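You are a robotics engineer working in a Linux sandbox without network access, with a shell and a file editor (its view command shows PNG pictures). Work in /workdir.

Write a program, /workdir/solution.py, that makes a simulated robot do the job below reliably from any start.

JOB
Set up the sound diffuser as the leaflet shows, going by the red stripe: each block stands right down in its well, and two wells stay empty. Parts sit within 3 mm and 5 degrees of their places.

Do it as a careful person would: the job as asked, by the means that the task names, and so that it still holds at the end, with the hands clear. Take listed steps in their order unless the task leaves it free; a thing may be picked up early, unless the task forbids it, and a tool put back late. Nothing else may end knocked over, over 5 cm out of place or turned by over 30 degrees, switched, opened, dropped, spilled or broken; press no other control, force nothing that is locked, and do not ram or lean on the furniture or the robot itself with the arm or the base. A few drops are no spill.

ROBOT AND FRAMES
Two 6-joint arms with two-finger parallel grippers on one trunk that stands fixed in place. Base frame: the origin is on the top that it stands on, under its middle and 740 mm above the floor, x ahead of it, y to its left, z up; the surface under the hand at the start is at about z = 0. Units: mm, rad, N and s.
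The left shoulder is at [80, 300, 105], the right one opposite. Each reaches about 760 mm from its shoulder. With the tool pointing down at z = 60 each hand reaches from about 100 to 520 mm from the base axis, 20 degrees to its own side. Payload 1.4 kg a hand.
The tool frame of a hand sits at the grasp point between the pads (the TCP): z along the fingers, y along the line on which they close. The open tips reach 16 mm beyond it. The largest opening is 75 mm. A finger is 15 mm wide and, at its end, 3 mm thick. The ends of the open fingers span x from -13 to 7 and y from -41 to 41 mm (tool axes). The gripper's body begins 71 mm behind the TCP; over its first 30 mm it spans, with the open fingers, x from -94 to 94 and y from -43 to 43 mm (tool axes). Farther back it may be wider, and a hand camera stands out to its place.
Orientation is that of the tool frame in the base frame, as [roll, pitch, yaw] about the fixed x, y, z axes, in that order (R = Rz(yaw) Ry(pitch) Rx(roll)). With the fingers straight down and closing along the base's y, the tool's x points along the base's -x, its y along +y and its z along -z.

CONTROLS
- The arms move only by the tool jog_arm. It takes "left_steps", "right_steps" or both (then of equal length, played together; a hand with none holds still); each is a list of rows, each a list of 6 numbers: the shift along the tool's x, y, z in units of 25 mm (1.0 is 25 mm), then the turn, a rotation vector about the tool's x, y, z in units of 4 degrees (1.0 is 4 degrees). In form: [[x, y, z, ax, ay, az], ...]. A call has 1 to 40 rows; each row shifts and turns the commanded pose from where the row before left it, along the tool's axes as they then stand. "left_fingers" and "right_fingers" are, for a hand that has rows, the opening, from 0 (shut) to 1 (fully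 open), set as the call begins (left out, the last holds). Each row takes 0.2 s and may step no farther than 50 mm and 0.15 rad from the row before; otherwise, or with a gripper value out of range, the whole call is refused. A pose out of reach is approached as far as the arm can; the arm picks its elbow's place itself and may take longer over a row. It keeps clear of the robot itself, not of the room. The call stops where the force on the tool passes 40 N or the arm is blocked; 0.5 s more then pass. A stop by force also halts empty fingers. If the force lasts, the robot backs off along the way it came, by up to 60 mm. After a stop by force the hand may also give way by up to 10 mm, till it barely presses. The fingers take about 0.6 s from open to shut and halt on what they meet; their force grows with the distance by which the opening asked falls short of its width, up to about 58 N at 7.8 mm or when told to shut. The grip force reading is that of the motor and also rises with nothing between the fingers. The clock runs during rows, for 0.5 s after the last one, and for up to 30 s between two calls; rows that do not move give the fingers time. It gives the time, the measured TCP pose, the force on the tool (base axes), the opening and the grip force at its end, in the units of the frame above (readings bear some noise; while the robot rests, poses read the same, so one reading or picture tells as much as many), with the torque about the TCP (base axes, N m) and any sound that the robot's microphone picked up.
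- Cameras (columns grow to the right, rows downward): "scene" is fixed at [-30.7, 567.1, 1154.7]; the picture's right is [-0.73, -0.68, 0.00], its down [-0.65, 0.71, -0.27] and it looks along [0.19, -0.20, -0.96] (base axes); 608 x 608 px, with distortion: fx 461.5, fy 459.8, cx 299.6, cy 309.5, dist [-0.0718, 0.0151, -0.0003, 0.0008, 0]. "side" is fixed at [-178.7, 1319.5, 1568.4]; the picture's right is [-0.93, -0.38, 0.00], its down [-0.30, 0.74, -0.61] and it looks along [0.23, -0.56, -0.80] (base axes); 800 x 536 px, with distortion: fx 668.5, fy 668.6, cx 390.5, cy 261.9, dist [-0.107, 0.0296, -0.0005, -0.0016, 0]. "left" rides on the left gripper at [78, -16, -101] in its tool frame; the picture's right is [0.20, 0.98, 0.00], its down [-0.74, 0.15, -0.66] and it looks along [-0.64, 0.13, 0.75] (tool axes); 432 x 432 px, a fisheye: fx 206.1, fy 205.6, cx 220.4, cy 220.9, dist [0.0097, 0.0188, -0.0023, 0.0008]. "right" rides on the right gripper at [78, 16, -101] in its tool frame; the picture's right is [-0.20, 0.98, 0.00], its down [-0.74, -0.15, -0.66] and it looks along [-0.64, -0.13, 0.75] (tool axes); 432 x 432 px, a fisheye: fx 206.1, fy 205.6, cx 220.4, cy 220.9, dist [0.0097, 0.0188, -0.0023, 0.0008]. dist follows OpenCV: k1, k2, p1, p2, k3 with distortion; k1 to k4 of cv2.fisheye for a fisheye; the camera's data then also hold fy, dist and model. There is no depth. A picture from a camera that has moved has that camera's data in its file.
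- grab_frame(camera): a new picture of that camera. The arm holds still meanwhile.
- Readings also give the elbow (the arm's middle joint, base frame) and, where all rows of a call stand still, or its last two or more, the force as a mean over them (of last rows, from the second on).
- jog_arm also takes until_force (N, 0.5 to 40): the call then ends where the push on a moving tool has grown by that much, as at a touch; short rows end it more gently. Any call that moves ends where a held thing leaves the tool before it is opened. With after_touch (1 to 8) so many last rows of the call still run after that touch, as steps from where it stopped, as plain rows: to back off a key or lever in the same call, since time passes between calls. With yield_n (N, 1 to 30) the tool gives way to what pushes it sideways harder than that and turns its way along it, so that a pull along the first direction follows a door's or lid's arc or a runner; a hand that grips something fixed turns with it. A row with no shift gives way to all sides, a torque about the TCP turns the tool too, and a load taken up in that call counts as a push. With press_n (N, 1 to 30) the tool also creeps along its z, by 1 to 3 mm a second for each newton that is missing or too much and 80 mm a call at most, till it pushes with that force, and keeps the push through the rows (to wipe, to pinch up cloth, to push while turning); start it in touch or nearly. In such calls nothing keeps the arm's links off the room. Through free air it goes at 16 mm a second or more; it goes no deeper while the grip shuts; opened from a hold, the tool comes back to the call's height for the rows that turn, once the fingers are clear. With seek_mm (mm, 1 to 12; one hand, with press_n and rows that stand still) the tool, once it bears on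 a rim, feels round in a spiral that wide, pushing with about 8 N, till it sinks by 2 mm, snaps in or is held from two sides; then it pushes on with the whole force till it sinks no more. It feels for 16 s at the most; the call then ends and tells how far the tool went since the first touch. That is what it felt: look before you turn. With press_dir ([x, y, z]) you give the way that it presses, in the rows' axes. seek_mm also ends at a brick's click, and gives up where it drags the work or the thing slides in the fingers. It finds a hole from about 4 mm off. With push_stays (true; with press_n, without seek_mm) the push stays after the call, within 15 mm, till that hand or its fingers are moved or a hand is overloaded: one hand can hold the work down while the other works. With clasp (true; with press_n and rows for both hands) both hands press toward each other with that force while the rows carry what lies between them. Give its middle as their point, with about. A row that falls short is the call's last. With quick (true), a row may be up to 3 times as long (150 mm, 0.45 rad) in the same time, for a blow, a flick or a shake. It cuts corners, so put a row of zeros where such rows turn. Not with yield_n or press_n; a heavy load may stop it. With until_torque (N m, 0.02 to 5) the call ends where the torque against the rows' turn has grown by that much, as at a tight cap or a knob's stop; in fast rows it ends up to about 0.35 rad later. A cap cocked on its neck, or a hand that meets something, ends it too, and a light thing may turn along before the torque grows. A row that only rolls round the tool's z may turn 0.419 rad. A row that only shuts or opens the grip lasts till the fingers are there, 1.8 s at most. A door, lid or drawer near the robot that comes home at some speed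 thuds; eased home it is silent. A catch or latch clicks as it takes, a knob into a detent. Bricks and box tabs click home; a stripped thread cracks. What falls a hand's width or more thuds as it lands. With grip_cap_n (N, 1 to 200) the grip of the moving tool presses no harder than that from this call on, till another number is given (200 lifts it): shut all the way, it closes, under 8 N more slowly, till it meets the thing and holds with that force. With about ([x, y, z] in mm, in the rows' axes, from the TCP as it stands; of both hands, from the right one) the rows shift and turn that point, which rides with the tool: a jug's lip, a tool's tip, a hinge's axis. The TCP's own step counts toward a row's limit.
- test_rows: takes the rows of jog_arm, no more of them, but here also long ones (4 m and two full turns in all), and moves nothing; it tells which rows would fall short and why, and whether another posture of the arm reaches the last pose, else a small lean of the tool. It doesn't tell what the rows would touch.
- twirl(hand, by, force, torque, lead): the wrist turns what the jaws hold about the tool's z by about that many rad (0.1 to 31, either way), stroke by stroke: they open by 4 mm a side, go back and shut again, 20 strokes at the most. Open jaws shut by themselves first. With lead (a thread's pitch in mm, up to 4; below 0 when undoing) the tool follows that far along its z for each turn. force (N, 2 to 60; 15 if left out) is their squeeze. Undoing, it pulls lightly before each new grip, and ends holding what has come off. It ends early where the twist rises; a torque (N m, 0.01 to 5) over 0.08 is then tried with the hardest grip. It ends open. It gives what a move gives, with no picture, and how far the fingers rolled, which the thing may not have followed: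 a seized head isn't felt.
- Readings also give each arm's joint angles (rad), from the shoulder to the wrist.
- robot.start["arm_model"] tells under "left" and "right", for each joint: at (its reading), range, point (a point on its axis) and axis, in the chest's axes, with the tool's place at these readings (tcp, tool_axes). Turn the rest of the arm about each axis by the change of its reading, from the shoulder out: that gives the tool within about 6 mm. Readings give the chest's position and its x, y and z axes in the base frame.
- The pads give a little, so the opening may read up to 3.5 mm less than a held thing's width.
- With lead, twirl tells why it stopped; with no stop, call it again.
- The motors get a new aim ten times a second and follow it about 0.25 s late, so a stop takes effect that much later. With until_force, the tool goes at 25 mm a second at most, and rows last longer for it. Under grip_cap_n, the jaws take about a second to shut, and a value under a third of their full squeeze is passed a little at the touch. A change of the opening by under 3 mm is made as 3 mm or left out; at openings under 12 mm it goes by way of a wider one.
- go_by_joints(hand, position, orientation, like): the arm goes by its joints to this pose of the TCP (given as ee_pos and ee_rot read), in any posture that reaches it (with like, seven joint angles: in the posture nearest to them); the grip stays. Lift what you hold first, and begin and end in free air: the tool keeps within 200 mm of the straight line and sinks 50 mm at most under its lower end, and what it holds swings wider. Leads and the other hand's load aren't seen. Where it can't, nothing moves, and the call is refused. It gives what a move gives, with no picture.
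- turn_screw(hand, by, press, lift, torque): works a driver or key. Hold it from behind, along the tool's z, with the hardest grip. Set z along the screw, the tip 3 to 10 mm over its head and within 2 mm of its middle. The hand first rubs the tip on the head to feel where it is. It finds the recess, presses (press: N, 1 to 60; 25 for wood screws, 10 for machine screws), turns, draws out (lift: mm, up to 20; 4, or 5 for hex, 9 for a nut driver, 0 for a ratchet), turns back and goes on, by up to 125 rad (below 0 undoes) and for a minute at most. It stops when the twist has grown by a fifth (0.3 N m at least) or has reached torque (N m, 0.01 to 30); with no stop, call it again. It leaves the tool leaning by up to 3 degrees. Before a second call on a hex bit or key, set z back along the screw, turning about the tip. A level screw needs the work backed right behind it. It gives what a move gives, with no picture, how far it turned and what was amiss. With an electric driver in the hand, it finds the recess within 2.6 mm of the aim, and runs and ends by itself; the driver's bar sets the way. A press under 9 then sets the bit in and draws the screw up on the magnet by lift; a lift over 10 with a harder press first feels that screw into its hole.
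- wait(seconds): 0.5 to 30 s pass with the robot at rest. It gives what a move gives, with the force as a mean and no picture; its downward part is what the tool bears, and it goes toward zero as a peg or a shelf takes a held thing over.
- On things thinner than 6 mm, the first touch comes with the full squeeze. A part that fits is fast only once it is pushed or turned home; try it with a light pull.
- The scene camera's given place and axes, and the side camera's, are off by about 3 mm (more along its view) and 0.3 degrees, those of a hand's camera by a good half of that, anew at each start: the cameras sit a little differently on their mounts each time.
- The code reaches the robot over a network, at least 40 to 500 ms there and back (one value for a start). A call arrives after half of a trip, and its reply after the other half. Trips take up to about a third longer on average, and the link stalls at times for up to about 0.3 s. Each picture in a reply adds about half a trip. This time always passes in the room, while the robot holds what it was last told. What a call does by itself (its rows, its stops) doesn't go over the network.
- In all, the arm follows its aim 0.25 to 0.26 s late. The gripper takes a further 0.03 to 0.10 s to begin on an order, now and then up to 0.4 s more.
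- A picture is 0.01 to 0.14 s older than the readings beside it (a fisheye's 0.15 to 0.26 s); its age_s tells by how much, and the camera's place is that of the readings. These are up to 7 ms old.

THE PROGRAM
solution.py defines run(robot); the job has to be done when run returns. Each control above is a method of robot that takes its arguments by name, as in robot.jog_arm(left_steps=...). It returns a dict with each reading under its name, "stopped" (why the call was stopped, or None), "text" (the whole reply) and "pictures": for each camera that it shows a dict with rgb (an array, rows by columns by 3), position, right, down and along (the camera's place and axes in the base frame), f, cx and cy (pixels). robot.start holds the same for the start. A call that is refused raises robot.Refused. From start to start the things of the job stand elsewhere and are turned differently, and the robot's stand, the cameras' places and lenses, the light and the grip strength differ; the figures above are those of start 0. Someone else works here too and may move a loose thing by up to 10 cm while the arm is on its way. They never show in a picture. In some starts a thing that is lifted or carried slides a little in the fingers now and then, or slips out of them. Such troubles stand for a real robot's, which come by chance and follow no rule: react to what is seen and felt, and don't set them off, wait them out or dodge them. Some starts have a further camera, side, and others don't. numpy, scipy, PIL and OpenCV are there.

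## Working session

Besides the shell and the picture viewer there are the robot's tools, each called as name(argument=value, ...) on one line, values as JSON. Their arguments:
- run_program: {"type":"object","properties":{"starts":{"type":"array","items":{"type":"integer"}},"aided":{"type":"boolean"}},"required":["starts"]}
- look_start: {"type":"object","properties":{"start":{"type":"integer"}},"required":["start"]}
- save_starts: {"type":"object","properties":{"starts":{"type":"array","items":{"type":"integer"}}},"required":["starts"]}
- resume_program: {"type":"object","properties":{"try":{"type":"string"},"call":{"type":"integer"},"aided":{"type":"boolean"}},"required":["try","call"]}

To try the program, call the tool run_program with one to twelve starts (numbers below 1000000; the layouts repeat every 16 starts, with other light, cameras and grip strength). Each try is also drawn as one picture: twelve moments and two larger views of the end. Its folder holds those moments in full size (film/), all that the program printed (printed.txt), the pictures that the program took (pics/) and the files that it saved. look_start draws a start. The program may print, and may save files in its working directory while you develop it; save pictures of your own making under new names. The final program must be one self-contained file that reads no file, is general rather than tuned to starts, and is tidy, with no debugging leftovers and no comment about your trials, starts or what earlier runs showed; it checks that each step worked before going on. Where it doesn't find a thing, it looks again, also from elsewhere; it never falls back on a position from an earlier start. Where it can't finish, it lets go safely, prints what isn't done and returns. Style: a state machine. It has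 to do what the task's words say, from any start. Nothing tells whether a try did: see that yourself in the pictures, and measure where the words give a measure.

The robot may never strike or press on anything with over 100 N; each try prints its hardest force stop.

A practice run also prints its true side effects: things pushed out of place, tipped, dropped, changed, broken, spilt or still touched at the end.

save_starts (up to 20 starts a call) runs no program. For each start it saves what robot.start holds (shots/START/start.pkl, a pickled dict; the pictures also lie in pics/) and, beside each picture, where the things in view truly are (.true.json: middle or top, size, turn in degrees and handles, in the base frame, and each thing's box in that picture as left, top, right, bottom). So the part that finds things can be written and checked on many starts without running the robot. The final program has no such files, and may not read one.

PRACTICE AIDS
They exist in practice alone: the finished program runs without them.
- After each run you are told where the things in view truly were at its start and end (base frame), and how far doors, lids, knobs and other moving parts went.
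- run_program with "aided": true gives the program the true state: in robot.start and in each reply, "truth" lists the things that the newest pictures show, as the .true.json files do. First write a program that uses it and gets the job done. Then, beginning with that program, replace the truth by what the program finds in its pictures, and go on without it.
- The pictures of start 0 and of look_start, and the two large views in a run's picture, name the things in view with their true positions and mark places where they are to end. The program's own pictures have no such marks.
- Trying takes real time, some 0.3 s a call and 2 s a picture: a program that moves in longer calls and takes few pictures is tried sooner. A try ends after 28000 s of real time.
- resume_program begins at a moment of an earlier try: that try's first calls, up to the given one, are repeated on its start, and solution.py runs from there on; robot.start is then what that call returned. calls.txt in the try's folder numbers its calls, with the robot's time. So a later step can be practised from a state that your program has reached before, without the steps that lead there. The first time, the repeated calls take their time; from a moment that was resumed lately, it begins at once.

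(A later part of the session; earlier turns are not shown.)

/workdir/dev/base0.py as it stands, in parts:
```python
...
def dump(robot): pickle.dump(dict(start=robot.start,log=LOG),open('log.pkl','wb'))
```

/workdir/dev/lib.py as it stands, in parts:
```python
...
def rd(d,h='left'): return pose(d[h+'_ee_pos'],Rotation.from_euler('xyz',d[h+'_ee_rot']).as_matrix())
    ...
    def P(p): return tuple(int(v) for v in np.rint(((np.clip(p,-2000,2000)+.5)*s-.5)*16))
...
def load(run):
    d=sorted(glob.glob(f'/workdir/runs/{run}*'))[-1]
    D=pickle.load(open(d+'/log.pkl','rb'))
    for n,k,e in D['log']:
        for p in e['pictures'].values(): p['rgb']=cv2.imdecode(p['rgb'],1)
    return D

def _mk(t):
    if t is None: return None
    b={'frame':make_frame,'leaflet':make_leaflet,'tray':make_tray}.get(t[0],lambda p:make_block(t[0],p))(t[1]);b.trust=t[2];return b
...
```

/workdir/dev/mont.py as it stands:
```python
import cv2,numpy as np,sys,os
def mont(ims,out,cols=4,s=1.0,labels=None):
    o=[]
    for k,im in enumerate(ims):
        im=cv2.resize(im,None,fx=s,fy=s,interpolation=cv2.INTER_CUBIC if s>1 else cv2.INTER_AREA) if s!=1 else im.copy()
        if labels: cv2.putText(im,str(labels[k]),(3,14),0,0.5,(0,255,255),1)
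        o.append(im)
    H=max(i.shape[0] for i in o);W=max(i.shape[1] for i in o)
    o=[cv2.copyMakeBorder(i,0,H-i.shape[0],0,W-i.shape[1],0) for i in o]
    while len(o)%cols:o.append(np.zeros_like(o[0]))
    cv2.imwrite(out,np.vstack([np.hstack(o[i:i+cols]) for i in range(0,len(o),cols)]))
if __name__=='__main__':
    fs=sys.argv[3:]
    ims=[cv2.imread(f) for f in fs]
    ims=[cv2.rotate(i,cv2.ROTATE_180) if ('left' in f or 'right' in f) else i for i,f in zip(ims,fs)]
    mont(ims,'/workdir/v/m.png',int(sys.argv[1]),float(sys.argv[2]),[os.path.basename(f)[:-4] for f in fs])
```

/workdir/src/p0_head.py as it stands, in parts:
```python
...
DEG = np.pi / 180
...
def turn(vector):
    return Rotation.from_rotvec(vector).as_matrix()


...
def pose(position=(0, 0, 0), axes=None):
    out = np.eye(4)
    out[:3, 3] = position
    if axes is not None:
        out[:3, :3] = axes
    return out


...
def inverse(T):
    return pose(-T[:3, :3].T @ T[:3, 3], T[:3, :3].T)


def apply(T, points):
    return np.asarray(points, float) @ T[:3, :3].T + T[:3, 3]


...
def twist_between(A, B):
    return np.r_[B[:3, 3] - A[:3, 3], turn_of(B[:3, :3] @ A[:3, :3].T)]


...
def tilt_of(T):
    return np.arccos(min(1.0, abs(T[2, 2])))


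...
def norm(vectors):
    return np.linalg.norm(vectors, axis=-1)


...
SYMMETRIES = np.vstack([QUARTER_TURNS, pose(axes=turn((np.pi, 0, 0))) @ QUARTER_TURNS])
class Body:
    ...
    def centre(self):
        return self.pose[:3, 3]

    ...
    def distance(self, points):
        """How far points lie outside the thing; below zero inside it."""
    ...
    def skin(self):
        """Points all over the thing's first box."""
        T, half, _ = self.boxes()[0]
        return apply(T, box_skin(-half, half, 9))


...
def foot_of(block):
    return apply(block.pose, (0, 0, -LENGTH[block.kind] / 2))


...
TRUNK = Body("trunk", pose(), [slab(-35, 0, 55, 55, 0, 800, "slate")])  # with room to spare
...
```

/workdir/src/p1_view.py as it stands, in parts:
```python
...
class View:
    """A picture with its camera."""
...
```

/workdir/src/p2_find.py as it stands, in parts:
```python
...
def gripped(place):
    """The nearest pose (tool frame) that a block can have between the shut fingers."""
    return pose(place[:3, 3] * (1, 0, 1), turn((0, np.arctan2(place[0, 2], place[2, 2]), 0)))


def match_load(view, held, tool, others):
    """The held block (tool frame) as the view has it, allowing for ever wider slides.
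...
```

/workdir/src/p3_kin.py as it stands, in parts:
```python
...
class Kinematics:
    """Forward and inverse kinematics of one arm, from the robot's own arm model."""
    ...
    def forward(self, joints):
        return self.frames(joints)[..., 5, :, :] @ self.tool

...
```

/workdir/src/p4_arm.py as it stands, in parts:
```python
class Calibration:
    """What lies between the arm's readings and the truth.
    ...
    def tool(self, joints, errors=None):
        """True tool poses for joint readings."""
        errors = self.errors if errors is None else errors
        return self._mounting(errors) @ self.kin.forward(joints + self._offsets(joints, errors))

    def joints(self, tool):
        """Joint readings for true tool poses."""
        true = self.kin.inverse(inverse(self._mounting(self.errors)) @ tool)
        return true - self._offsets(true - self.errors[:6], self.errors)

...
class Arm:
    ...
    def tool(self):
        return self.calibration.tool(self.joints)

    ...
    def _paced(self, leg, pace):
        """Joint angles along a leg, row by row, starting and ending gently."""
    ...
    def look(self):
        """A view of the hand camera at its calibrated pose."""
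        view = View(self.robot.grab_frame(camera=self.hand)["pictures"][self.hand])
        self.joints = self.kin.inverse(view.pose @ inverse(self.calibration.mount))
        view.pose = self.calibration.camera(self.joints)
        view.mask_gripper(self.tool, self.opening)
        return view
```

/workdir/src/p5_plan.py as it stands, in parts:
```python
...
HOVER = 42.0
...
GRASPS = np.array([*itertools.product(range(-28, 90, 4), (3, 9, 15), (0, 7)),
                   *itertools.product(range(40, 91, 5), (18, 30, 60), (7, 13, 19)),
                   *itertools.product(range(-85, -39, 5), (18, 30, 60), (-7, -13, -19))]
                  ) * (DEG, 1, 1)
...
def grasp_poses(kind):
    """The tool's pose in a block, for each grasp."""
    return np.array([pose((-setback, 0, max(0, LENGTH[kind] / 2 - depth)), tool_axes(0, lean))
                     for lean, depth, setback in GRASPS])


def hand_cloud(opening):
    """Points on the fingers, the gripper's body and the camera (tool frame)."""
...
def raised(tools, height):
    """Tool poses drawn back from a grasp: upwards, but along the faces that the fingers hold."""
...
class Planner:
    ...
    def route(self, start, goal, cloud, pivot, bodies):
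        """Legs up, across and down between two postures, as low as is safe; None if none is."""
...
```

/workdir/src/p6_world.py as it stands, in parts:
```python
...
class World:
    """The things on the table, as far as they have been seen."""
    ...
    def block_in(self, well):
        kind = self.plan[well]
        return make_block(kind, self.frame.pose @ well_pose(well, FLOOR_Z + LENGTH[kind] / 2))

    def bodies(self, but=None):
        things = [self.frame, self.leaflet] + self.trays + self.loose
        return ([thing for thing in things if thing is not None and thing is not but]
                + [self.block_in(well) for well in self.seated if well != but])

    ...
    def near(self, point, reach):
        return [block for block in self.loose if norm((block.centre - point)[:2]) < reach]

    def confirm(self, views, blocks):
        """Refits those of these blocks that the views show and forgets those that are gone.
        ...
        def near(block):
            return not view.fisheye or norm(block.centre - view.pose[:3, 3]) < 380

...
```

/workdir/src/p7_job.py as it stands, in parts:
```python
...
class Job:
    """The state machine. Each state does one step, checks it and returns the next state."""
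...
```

View /workdir/v/a.png

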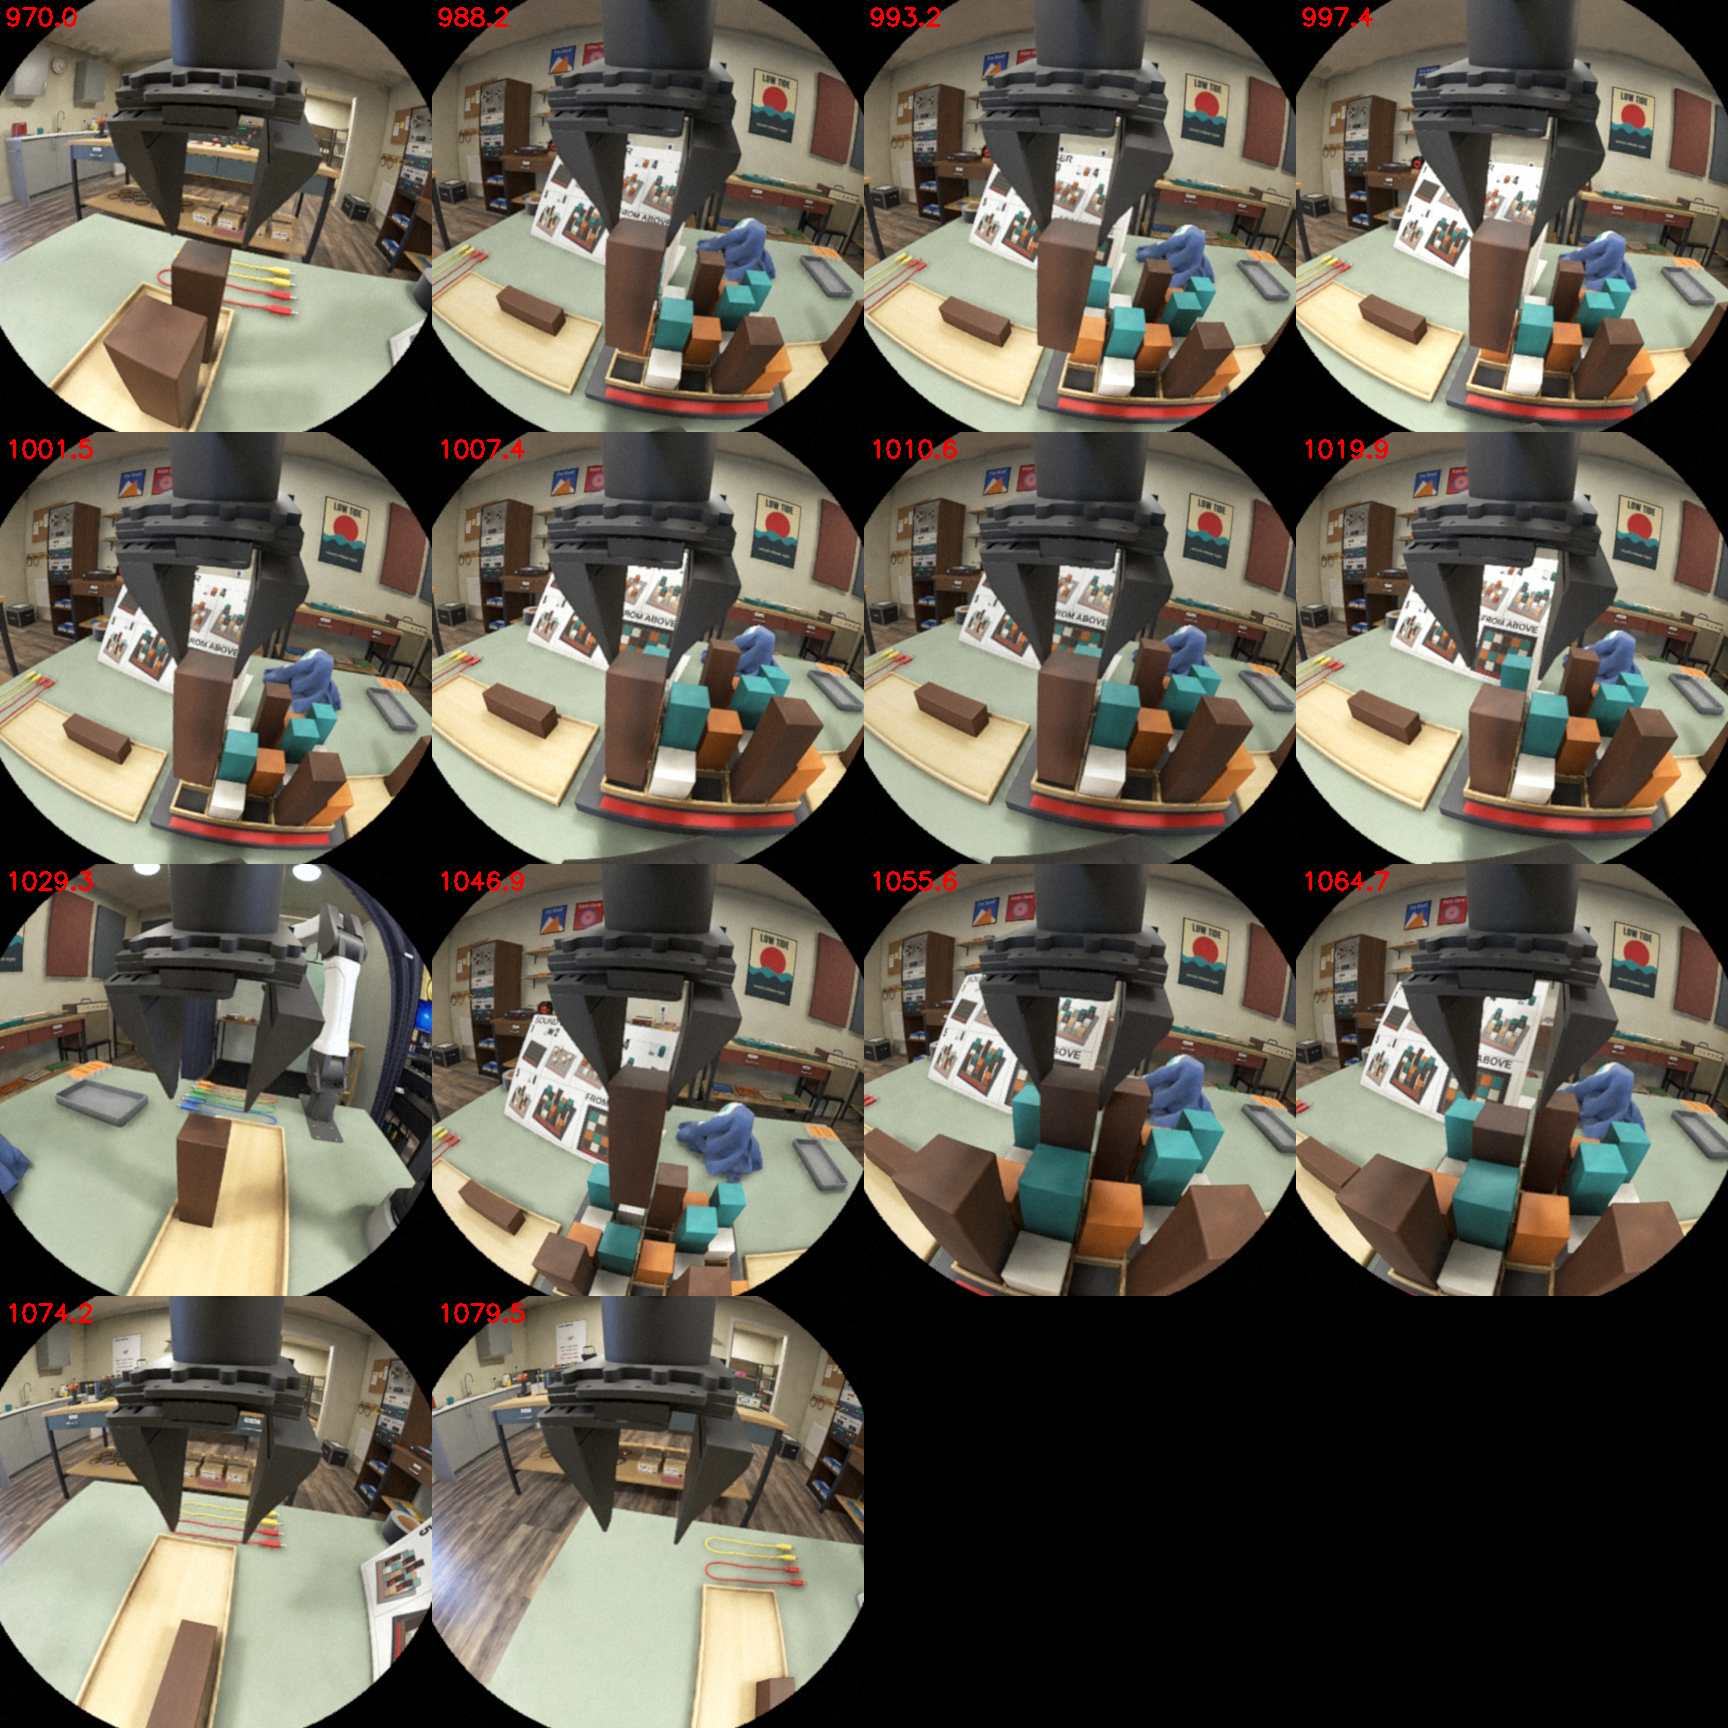

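```bash
cd /workdir && head -3 runs/025_start128/calls.txt | cut -c1-300; awk '$2>960 && $2<990' runs/025_start128/calls.txt | cut -c1-400; cat dev/lib.py; cat dev/drag.py | head -40
```

```text
1 6.8 s jog_arm
2 14.4 s jog_arm
3 18.8 s jog_arm
327 961.2 s jog_arm
328 969.9 s jog_arm
329 970.0 s grab_frame
330 973.7 s jog_arm
331 975.0 s jog_arm
332 978.4 s jog_arm
333 979.8 s jog_arm
334 988.1 s jog_arm
335 988.2 s grab_frame
import glob,sys,pickle,time,json,os
os.environ.setdefault('OMP_NUM_THREADS','1');os.environ.setdefault('OPENBLAS_NUM_THREADS','1')
sys.path.insert(0,'/workdir/dev')
for _f in sorted(glob.glob('/workdir/src/p*.py')): exec(compile(open(_f).read(),_f,'exec'))
from mont import mont
np.set_printoptions(suppress=True,precision=2,linewidth=170)
def logpics(run,cam='left'):
    D=pickle.load(open(f'/workdir/runs/{run}/log.pkl','rb'))
    return [(e['d']['pictures'][cam],e) for e in D['log'] if e['kind']=='pic' and e['cam']==cam],D
def rd(d,h='left'): return pose(d[h+'_ee_pos'],Rotation.from_euler('xyz',d[h+'_ee_rot']).as_matrix())
def draw(view,bodies=(),fit=None,s=2,crop=None):
    im=view.rgb[...,::-1].astype(np.uint8).copy();im[view.usable==0]=(im[view.usable==0]*[1,.6,.6]).astype(np.uint8)
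    im=cv2.resize(im,None,fx=s,fy=s,interpolation=cv2.INTER_CUBIC)
    def P(p): return tuple(int(v) for v in np.rint(((np.clip(p,-2000,2000)+.5)*s-.5)*16))
    if bodies:
        e=Edges(view,bodies,[],6.5)
        for p in e.pixel: cv2.circle(im,P(p),10,(255,0,255),-1,cv2.LINE_AA,4)
    if fit:
        e=fit.edges
        for p,g in zip(e.pixel,fit.good): cv2.circle(im,P(p),14,(0,255,0) if g else (0,0,255),-1,cv2.LINE_AA,4)
    if crop is not None: im=im[int(crop[1]*s):int(crop[3]*s),int(crop[0]*s):int(crop[2]*s)]
    return im[::-1,::-1].copy() if view.fisheye else im
KIND={'short block':'white','medium block':'orange','long block':'teal','extra long block':'brown'}
def truth_bodies(things,fill=True):
    fr=None;bl=[]
    for t in things:
        if 'frame' in t['name']: fr=make_frame(level_pose(*t['centre'][:2],0,(t['yaw']+90)*DEG))
        elif t['name'] in KIND: bl.append(make_block(KIND[t['name']],level_pose(*t['centre'][:2],sum(t['foot_top_z'])/2,t['yaw']*DEG)))
    if fill and len(bl)==15:
        def ex(a,b,k): return make_block('brown',level_pose(*(a.centre+(a.centre-b.centre)*k)[:2],65,0))
        bl+=[ex(bl[13],bl[14],1),ex(bl[12],bl[11],1),ex(bl[12],bl[11],2)]
    return fr,bl
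def shot(i,cam='scene'):
    d=pickle.load(open(f'/workdir/shots/{i}/start.pkl','rb'))
    if cam not in d['pictures']: return None,None,None,d
    return (View(d['pictures'][cam]),*truth_bodies(json.load(open(f'/workdir/shots/{i}/pics/000_scene.true.json'))['things']),d)
def load(run):
    d=sorted(glob.glob(f'/workdir/runs/{run}*'))[-1]
    D=pickle.load(open(d+'/log.pkl','rb'))
    for n,k,e in D['log']:
        for p in e['pictures'].values(): p['rgb']=cv2.imdecode(p['rgb'],1)
    return D

def _mk(t):
    if t is None: return None
    b={'frame':make_frame,'leaflet':make_leaflet,'tray':make_tray}.get(t[0],lambda p:make_block(t[0],p))(t[1]);b.trust=t[2];return b
def snap(D,n):
    """view, world, snapshot at call n"""
    s=next(s for s in D['snaps'] if s['n']==n);st=D['start'];e=D['log'][n-1][2]
    w=World();w.frame=_mk(s['frame']);w.leaflet=_mk(s['leaflet']);w.trays=list(map(_mk,s['trays']));w.loose=list(map(_mk,s['loose']));w.seated=list(s['seated']);w.plan=s['plan'] or {}
    kin=Kinematics(st,'left');cal=Calibration(kin,View(st['pictures']['left']).pose);e_=s['errors'];cal.errors=e_ if len(e_)==19 else np.r_[e_[:9],0,0,0,e_[9:15],-1]
    s=dict(s,cal=cal,tool=cal.tool(s['joints']),held=_mk(s['held']),block=_mk(s['block']))
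    if s['whole']:
        v=View(e['pictures']['scene']);v.rgb=cv2.imdecode(s['whole'][0],1).astype(np.float32);v.usable=cv2.imdecode(s['whole'][1],0)
    else:
        v=View(e['pictures']['left']);v.pose=cal.camera(s['joints']);v.mask_gripper(s['tool'],s['opening'])
    v.measure_light(w.bodies())
    if s['whole']: w.table=Table(v,[],w.bodies())
    else:
        k=[x['n'] for x in D['snaps'] if x['whole'] and x['n']<n]
        if k:
            if ('tab',k[-1]) not in D: D['tab',k[-1]]=snap(D,k[-1])[1].table
            w.table=D['tab',k[-1]]
    return v,w,s
def load_case(c):
    v=View(c['pic']);v.pose=c['pose'];v.usable=c['usable'].copy();v.light=c['light']
    return v,_mk(c['held']),c['tool'],list(map(_mk,c['bodies']))

_release=Job.release
def release(s):
    if not hasattr(s,'drags'):
        rng=np.random.default_rng(int(abs(s.robot.start['pictures']['scene']['position'][0])*100));g=rng.choice([-1,1])
        s.drags={int(rng.integers(0,7)):(50,6*g),int(rng.integers(7,15)):(-rng.uniform(45,85),-9*g)}
    w=s.world
    if len(w.seated) not in s.drags: return _release(s)
    d,a=s.drags.pop(len(w.seated));F=w.frame.pose;T=s.arm.tool
    path=[s.arm.joints]+[s.calibration.joints(nudged(F,np.r_[d*k,0,0,0,0,a*k*DEG])@inverse(F)@T) for k in np.linspace(0,1,12)[1:]]
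    ok=np.cumprod([1]+[s.planner.possible(q,0.5) for q in path[1:]])
    if ok.sum()<5: s.drags[len(w.seated)+1]=(d,a);return _release(s)
    s.arm.follow([np.array(path)[ok>0]],5)
    s.arm.follow([np.array([s.arm.joints]*2)],5)
    s.place=s.load()[0].pose;s.let_go();w.seated.append(s.well)
    say('DRAG',len(REC.log),d,a)
    return s.choose
Job.release=release
```

```bash
cd /workdir && cat > dev/t60.py <<'E'
exec(open('/workdir/dev/lib.py').read())
# the commanded path of each carry: gap of the held block to the other blocks, row by row
out=[]
for d in sorted(sum((glob.glob(f'/workdir/runs/{a}*') for a in sys.argv[1:]),[])):
    D=pickle.load(open(d+'/log.pkl','rb'));st=D['start'];kin=Kinematics(st,'left');cal=Calibration(kin,View(st['pictures']['left']).pose)
    S=D['snaps']
    for a,s in zip(S,S[1:]):
        if a['held'] is not None or s['held'] is None: continue
        cal.errors=s['errors'];held=_mk(s['held']);w=World();w.frame=_mk(s['frame']);w.plan=s['plan'];w.seated=s['seated'];w.loose=list(map(_mk,s['loose']))
        L=D['log'][a['n']:s['n']-1];k=max(i for i,c in enumerate(L) if c[1].get('left_fingers')==0)
        rows=[r for c in L[k+1:] for r in c[1]['left_steps']]
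        T=rd(L[k][2]);P=[]
        for r in rows: T=T@pose(np.array(r[:3])*25,turn(np.array(r[3:])*4*DEG));P.append(T)
        if not P: continue
        tools=cal.tool(kin.inverse(np.array(P)))
        blocks=w.loose+[w.block_in(x) for x in w.seated]
        g=np.array([min(b.distance(apply(t,held.skin())).min() for b in blocks) for t in tools])
        gh=np.array([min(b.distance(apply(t,hand_cloud(36))).min() for b in blocks) for t in tools])
        feet=np.array([apply(t,foot_of(held)) for t in tools]);tl=np.array([tilt_of(t@held.pose) for t in tools])/DEG
        i=g.argmin()
        out.append((g.min(),d[-3:],s['n'],held.kind,i,len(g),g[0],gh.min(),feet[0],feet[i],tl[i]))
        if held.kind=='brown' and norm(feet[0][:2]-(251,667))<25 and d.endswith('112'):
            for f,x,y,t in zip(feet,g,gh,tl): print(f,round(x,1),round(y,1),round(t,1))
for o in sorted(out,key=lambda o:o[0])[:25]: print(*[round(x,1) if isinstance(x,float) else x for x in o])
print(len(out))
E
python3 dev/t60.py 023 024
```

```text
[257.85 669.84  21.45] 290.0 177.4 0.1
[257.76 669.79  39.8 ] 289.9 182.1 0.1
[257.59 660.88  41.97] 281.4 174.4 0.5
[260.88 652.84  41.73] 273.8 168.8 1.0
[268.46 643.66  46.19] 265.0 162.9 1.1
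[278.28 630.67  52.23] 251.0 155.5 1.2
[289.61 613.8   59.68] 232.9 147.2 1.4
[301.55 593.08  68.3 ] 210.9 138.9 1.5
[313.1  568.7   77.82] 185.2 132.0 1.6
[323.18 541.15  87.88] 156.5 127.9 1.7
[330.72 511.69  97.97] 126.2 127.3 1.8
[335.15 481.42 107.72] 95.4 127.9 1.8
[336.26 451.42 116.85] 65.3 121.0 1.8
[334.18 422.7  125.15] 37.3 112.9 1.7
[329.37 396.15 132.48] 17.0 112.6 1.6
[322.48 372.43 138.75] 18.6 117.7 1.4
[314.32 351.97 143.97] 23.6 111.4 1.3
[305.74 334.98 148.17] 27.7 108.2 1.1
[297.47 321.44 151.39] 27.3 108.3 0.9
[290.27 311.22 153.74] 18.4 110.4 0.8
[284.72 304.13 155.33] 14.2 112.8 0.7
[281.23 299.98 156.26] 14.9 114.7 0.6
[281.01 298.6  157.98] 16.3 116.6 0.3
[279.81 302.4  158.93] 18.0 116.9 1.4
[289.98 300.82 158.59] 14.9 115.5 1.4
[280.86 302.2  158.85] 17.4 116.7 1.1
[288.89 300.95 158.59] 14.9 115.6 1.1
[281.91 302.01 158.79] 16.9 116.5 0.8
[287.81 301.09 158.59] 15.0 115.8 0.8
[282.97 301.82 158.73] 16.4 116.4 0.5
[286.72 301.24 158.6 ] 15.2 115.9 0.5
[284.3  301.6  158.67] 15.8 116.2 0.2
[285.11 301.47 158.64] 15.6 116.1 0.1
[285.11 301.47 158.64] 15.6 116.1 0.1
1.0 117 241 teal 1 17 1.7 34.8 [324.16 337.06  40.25] [323.44 336.82  66.54] 3.0
3.0 106 207 brown 0 30 3.0 25.7 [247.03 530.62  20.05] [247.03 530.62  20.05] 0.6
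7.2 101 283 teal 28 40 33.9 41.4 [183.19 -51.56  20.51] [243.02 300.67 105.33] 14.7
7.9 107 288 teal 47 59 30.7 36.7 [253.41 -83.85   9.58] [241.95 300.49 105.04] 11.5
8.3 108 272 teal 46 58 36.4 20.2 [188.7  -46.    13.56] [245.94 305.14 106.16] 14.5
8.7 102 293 teal 28 40 34.8 41.3 [176.71 -39.8   19.87] [235.93 310.44 106.19] 11.6
8.9 106 387 teal 29 41 33.9 18.8 [181.27 -52.78  20.19] [316.91 174.05 129.21] 8.2
9.1 100 281 teal 47 59 31.1 37.0 [261.51 -76.47  10.  ] [249.71 309.05 105.82] 10.1
9.5 108 370 brown 28 39 88.2 59.9 [262.1   54.95  16.22] [243.62 184.15 159.46] 14.2
9.5 100 248 teal 21 33 29.5 17.5 [191.65 -44.62  19.46] [332.17 183.77 103.55] 0.9
9.8 107 380 brown 30 41 223.6 99.0 [255.07 600.55  14.66] [237.18 179.13 160.31] 14.1
9.8 106 331 orange 46 58 75.0 37.2 [ 39.16 669.04  19.5 ] [234.5  257.65  78.08] 0.6
9.9 101 246 teal 47 59 25.9 13.1 [253.86 470.    15.92] [323.35 178.31 103.59] 1.0
9.9 106 518 brown 28 39 154.6 94.5 [252.52 -21.13  17.31] [232.27 174.65 159.52] 12.8
10.5 100 387 brown 30 42 226.8 97.6 [264.02 612.14  19.05] [249.35 182.82 155.44] 8.5
10.5 102 243 teal 20 32 27.2 13.2 [245.01 -72.67  11.22] [315.85 186.13 104.65] 0.9
10.9 102 228 orange 52 62 25.2 13.6 [179.82  24.97  17.74] [239.86 350.63  80.78] 2.2
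11.0 108 239 teal 20 32 31.4 23.6 [258.98 -78.74  11.2 ] [327.84 180.49 104.95] 0.7
11.5 101 370 brown 29 41 224.6 108.0 [255.47 605.02  18.27] [243.32 178.02 154.78] 6.9
11.6 101 192 orange 32 44 27.5 16.4 [182.05  17.38  18.21] [242.26 260.16  80.55] 0.6
11.7 100 217 orange 28 40 26.6 19.3 [192.85  23.98  22.37] [248.87 266.94  80.24] 0.6
11.8 102 378 brown 30 42 223.4 99.9 [255.88 611.6   14.72] [235.84 185.9  157.12] 13.1
11.8 108 193 orange 45 57 31.3 20.5 [181.79 435.51  18.79] [245.01 263.47  80.62] 0.8
12.0 106 371 teal 27 39 27.9 16.7 [249.49 -86.39  12.55] [276.54 214.77 105.9 ] 0.8
12.1 106 156 orange 48 60 32.1 25.7 [176.93 700.01  22.9 ] [194.78 172.88  79.66] 0.7
441
```

save_starts(starts=[128])

```text
shots/128: start.pkl, pics/000_scene.true.json, pics/000_right.true.json, pics/000_left.true.json, pics/000_side.true.json
```

```bash
cd /workdir && ls runs/025_start128/pics | head -12; cat runs/025_start128/pics/003_left.json; cat runs/025_start128/pics/001_scene.json; sed -n '/^class View/,/def project/p' src/p1_view.py | head -40
```

```text
000_left.json
000_left.png
000_right.json
000_right.png
000_scene.json
000_scene.png
000_side.json
000_side.png
006_scene.json
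006_scene.png
010_scene.json
010_scene.png
class View:
    """A picture with its camera."""

    def __init__(self, picture):
        self.rgb = np.asarray(picture["rgb"], np.float32)
        self.focal = np.array([picture["f"], picture.get("fy", picture["f"])], float)
        self.middle = np.array([picture["cx"], picture["cy"]], float)
        self.dist = np.r_[np.asarray(picture.get("dist", ()), float), np.zeros(5)]
        self.fisheye = picture.get("model") == "fisheye"
        axes = np.array([picture["right"], picture["down"], picture["along"]], float).T
        self.pose = pose(picture["position"], Rotation.from_matrix(axes).as_matrix())
        self.light = np.ones(3)
        self.usable = np.ones(self.rgb.shape[:2], np.uint8)
        if self.fisheye:
            self.usable[norm(self.pixels() - self.middle) > 1.13 * self.focal[0]] = 0

    def pixels(self, step=1):
        rows, cols = self.usable.shape
        return np.stack(np.meshgrid(np.arange(0.0, cols, step), np.arange(0.0, rows, step)), -1)

    def _stretch(self, angle):
        k, square = self.dist, angle * angle
        return 1 + square * (k[0] + square * (k[1] + square * (k[2] + square * k[3])))

    def _distort(self, flat):
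        k, a, b = self.dist, flat[..., 0], flat[..., 1]
        square = np.minimum(a * a + b * b, 2.0)
        radial = 1 + square * (k[0] + square * (k[1] + square * k[4]))
        return np.stack([a * radial + 2 * k[2] * a * b + k[3] * (square + 2 * a * a),
                         b * radial + 2 * k[3] * a * b + k[2] * (square + 2 * b * b)], -1)

    def project(self, points):cat: runs/025_start128/pics/003_left.json: No such file or directory
cat: runs/025_start128/pics/001_scene.json: No such file or directory
```

```bash
cd /workdir && cat runs/025_start128/pics/329_left.json | tr -d '\n ' ; echo; cat > dev/t61.py <<'E'
exec(open('/workdir/dev/lib.py').read())
# the carry between calls 329 and 335 of a clean try, rebuilt from its pictures
d='/workdir/runs/025_start128/pics/'
def pic(f):
    j=json.load(open(f[:-3]+'json'));j['rgb']=cv2.imread(f)[...,::-1].copy();return j
P=[p for p in sorted(glob.glob(d+'*.png')) if not os.path.basename(p).startswith('000')]
class Done(Exception): pass
class R:
    class Refused(Exception): pass
    def __init__(s):
        s.start=pickle.load(open('/workdir/shots/128/start.pkl','rb'));s.T={h:rd(s.start,h) for h in('left','right')};s.w=75;s.k=0;s.n=0;s.path=[]
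    def jog_arm(s,**k):
        h='left' if 'left_steps' in k else 'right';s.path=[]
        for r in k[h+'_steps']: s.T[h]=s.T[h]@pose(np.array(r[:3])*25,turn(np.array(r[3:])*4*DEG));s.path.append(s.T[h])
        if 'left_fingers' in k: s.w=max(34.5,75*k['left_fingers'])
        return {h+'_ee_pos':s.T[h][:3,3],h+'_ee_rot':Rotation.from_matrix(s.T[h][:3,:3]).as_euler('xyz'),h+'_width':s.w,'stopped':None}
    def grab_frame(s,camera):
        f=P[s.k];s.k+=1;s.n=int(os.path.basename(f)[:3]);assert camera in f,(camera,f)
        return {'pictures':{camera:pic(f)}}
r=R();j=Job(r);st=j.withdraw
while st.__name__!='choose': st=st();print(st.__name__,r.n)
w=j.world
def at(n):
    r.k=P.index(d+f'{n}_left.png');return j.look()
w.loose=[b for b in w.loose if b.kind=='brown'];print([b.centre for b in w.loose])
w.seated=[x for x in w.plan if w.plan[x]!='brown'];print([x for x in w.plan if w.plan[x]=='brown'])
w.loose=[b for b in w.loose if b.centre[1]>570]
j.arm.opening=48;v=at(329);print(w.confirm([v],w.loose),[b.centre for b in w.loose]);T0=j.arm.tool
far=max(w.loose,key=lambda b:b.centre[1]);near=min(w.loose,key=lambda b:b.centre[1])
j.arm.opening=34.5;v=at(335);T1=j.arm.tool;q1=j.arm.joints
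print('hover',T0[:3,3],tilt_of(T0)/DEG,'over well',T1[:3,3],tilt_of(T1)/DEG)
browns=[x for x in w.plan if w.plan[x]=='brown']
pickle.dump(dict(errors=j.calibration.errors,far=far.pose,near=near.pose,T0=T0,T1=T1),open('/workdir/dev/c128.pkl','wb'))
tools=((far.pose@SYMMETRIES)[:,None]@grasp_poses('brown')).reshape(-1,4,4)
e=np.array([norm(twist_between(raised(t,HOVER),T0)/np.r_[1,1,1,DEG,DEG,DEG]) for t in tools]);G=tools[e.argmin()];print('grasp',GRASPS[e.argmin()%len(GRASPS)]/(DEG,1,1),np.sort(e)[:3])
held=far.at(gripped(max(inverse(G)@far.pose@SYMMETRIES,key=lambda T:3*T[1,1]-T[2,2])));w.loose=[near]
for n in (335,337,339):
    if os.path.exists(d+f'{n}_left.png'):
        v=at(n);seen=match_load(v,held,j.arm.tool,w.bodies());print(n,'foot moved',apply(G,foot_of(seen))-apply(G,foot_of(held)),seen.trust,'tilt',tilt_of(G@seen.pose)/DEG)
w.seated+=[min(browns,key=lambda x:w.block_in(x).centre[1]),max(browns,key=lambda x:w.block_in(x).centre[0])]
j.held=held;j.arm.joints=j.calibration.joints(G);j.arm.aim=r.T['left']=j.arm.kin.forward(j.arm.joints);w.missing=lambda *a:[]
legs=j.planner.route(j.arm.joints,q1,np.vstack([hand_cloud(35),held.skin()]),foot_of(held),w.bodies()+[TRUNK,w.table])
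path=np.vstack([j.arm._paced(l,36) for l in legs]);print(len(path)+11,'rows')
for t in j.calibration.tool(path): print(apply(t,foot_of(held)),'tilt %.0f'%(tilt_of(t@held.pose)/DEG),'gap %.1f slid %.1f hand %.1f'%tuple(near.distance(apply(t,c)).min() for c in (held.skin(),seen.skin(),hand_cloud(35))))
E
python3 dev/t61.py
```

```text
find_frame 0
calibrate 10
read_plan 44
survey 44
choose 61
[array([251.52,  52.85,  64.29]), array([249.91, 601.38,  64.82]), array([250.11, 534.5 ,  64.49]), array([251.77, -13.93,  64.4 ]), array([249.01, 668.22,  64.02])]
[(0, 0), (0, 3), (1, 4), (2, 1), (3, 2)]cat: runs/025_start128/pics/329_left.json: No such file or directory
Traceback (most recent call last):
  File "/workdir/dev/t61.py", line 28, in <module>
    j.arm.opening=48;v=at(329);print(w.confirm([v],w.loose),[b.centre for b in w.loose]);T0=j.arm.tool
                       ~~^^^^^
  File "/workdir/dev/t61.py", line 24, in at
    r.k=P.index(d+f'{n}_left.png');return j.look()
        ~~~~~~~^^^^^^^^^^^^^^^^^^^
ValueError: '/workdir/runs/025_start128/pics/329_left.png' is not in list
```

```bash
cd /workdir && python3 - <<'E'
s=open('dev/t61.py').read()
s=s.replace("""def at(n):
    r.k=P.index(d+f'{n}_left.png');return j.look()""","""GF=[int(l.split()[0]) for l in open(d+'../calls.txt') if 'grab_frame' in l]
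def at(n):
    r.k=GF.index(n);return j.look()""").replace("if os.path.exists(d+f'{n}_left.png'):","if n in GF:")
open('dev/t61.py','w').write(s)
E
python3 dev/t61.py
```

```text
find_frame 0
calibrate 10
read_plan 44
survey 44
choose 61
[array([251.52,  52.85,  64.29]), array([249.91, 601.38,  64.82]), array([250.11, 534.5 ,  64.49]), array([251.77, -13.93,  64.4 ]), array([249.01, 668.22,  64.02])]
[(0, 0), (0, 3), (1, 4), (2, 1), (3, 2)]
([<__main__.Body object at 0x7fad5be62d50>, <__main__.Body object at 0x7fad5be62b50>], []) [array([246.55, 600.99,  64.09]), array([246.52, 669.04,  64.04])]
hover [248.46 667.4  152.16] 27.834184005020017 over well [193.82 341.7  238.97] 28.853984107215897
grasp [28. 15.  0.] [2.75 4.68 5.03]
335 foot moved [ -2.24   2.12 -24.04] 0.8923076923076924 tilt 1.1864726913418844
337 foot moved [ -2.38   3.03 -23.63] 0.9846153846153847 tilt 1.2441633613677119
339 foot moved [ -2.55   3.04 -23.86] 0.9384615384615385 tilt 1.3413315819507914
38 rows
[246.1  668.88  12.41] tilt 0 gap 29.7 slid 32.6 hand 32.2
[246.1  668.88  35.38] tilt 0 gap 29.7 slid 32.6 hand 42.9
[246.11 668.9   66.82] tilt 0 gap 29.7 slid 32.7 hand 57.5
[246.11 668.9   98.35] tilt 0 gap 29.7 slid 32.8 hand 78.9
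[246.1  668.89 121.52] tilt 0 gap 29.7 slid 32.8 hand 98.2
[246.08 668.85 129.99] tilt 0 gap 30.2 slid 32.8 hand 105.6
[246.77 666.61 130.79] tilt 0 gap 28.4 slid 30.7 hand 105.4
[248.74 659.95 133.14] tilt 0 gap 23.3 slid 24.5 hand 105.1
[251.68 649.   136.83] tilt 1 gap 17.3 slid 14.4 hand 105.3
[255.1  634.01 141.56] tilt 1 gap 17.7 slid -0.1 hand 106.6
[258.43 615.39 146.92] tilt 1 gap 22.8 slid -1.0 hand 110.6
[261.07 593.66 152.43] tilt 2 gap 27.8 slid 3.9 hand 116.0
[262.47 569.53 157.62] tilt 2 gap 32.9 slid 9.2 hand 121.2
[262.21 543.81 162.02] tilt 3 gap 40.2 slid 18.2 hand 128.2
[260.1  517.37 165.23] tilt 3 gap 57.3 slid 41.2 hand 138.2
[256.11 491.1  166.98] tilt 3 gap 78.6 slid 66.0 hand 150.3
[250.48 465.81 167.13] tilt 3 gap 100.8 slid 90.5 hand 163.3
[243.57 442.19 165.69] tilt 2 gap 122.5 slid 113.9 hand 176.5
[235.87 420.74 162.83] tilt 2 gap 142.9 slid 135.6 hand 189.6
[227.89 401.8  158.85] tilt 2 gap 161.4 slid 155.2 hand 201.9
[220.14 385.53 154.15] tilt 1 gap 177.7 slid 172.6 hand 213.0
[213.02 371.97 149.16] tilt 1 gap 191.7 slid 187.4 hand 222.4
[206.88 361.08 144.33] tilt 0 gap 203.2 slid 199.7 hand 230.1
[201.92 352.76 140.09] tilt 0 gap 212.3 slid 209.2 hand 236.2
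[198.3  346.9  136.79] tilt 1 gap 218.8 slid 216.0 hand 240.6
[196.11 343.43 134.7 ] tilt 1 gap 222.7 slid 220.1 hand 243.3
[195.37 342.27 133.98] tilt 1 gap 224.0 slid 221.4 hand 244.2
```

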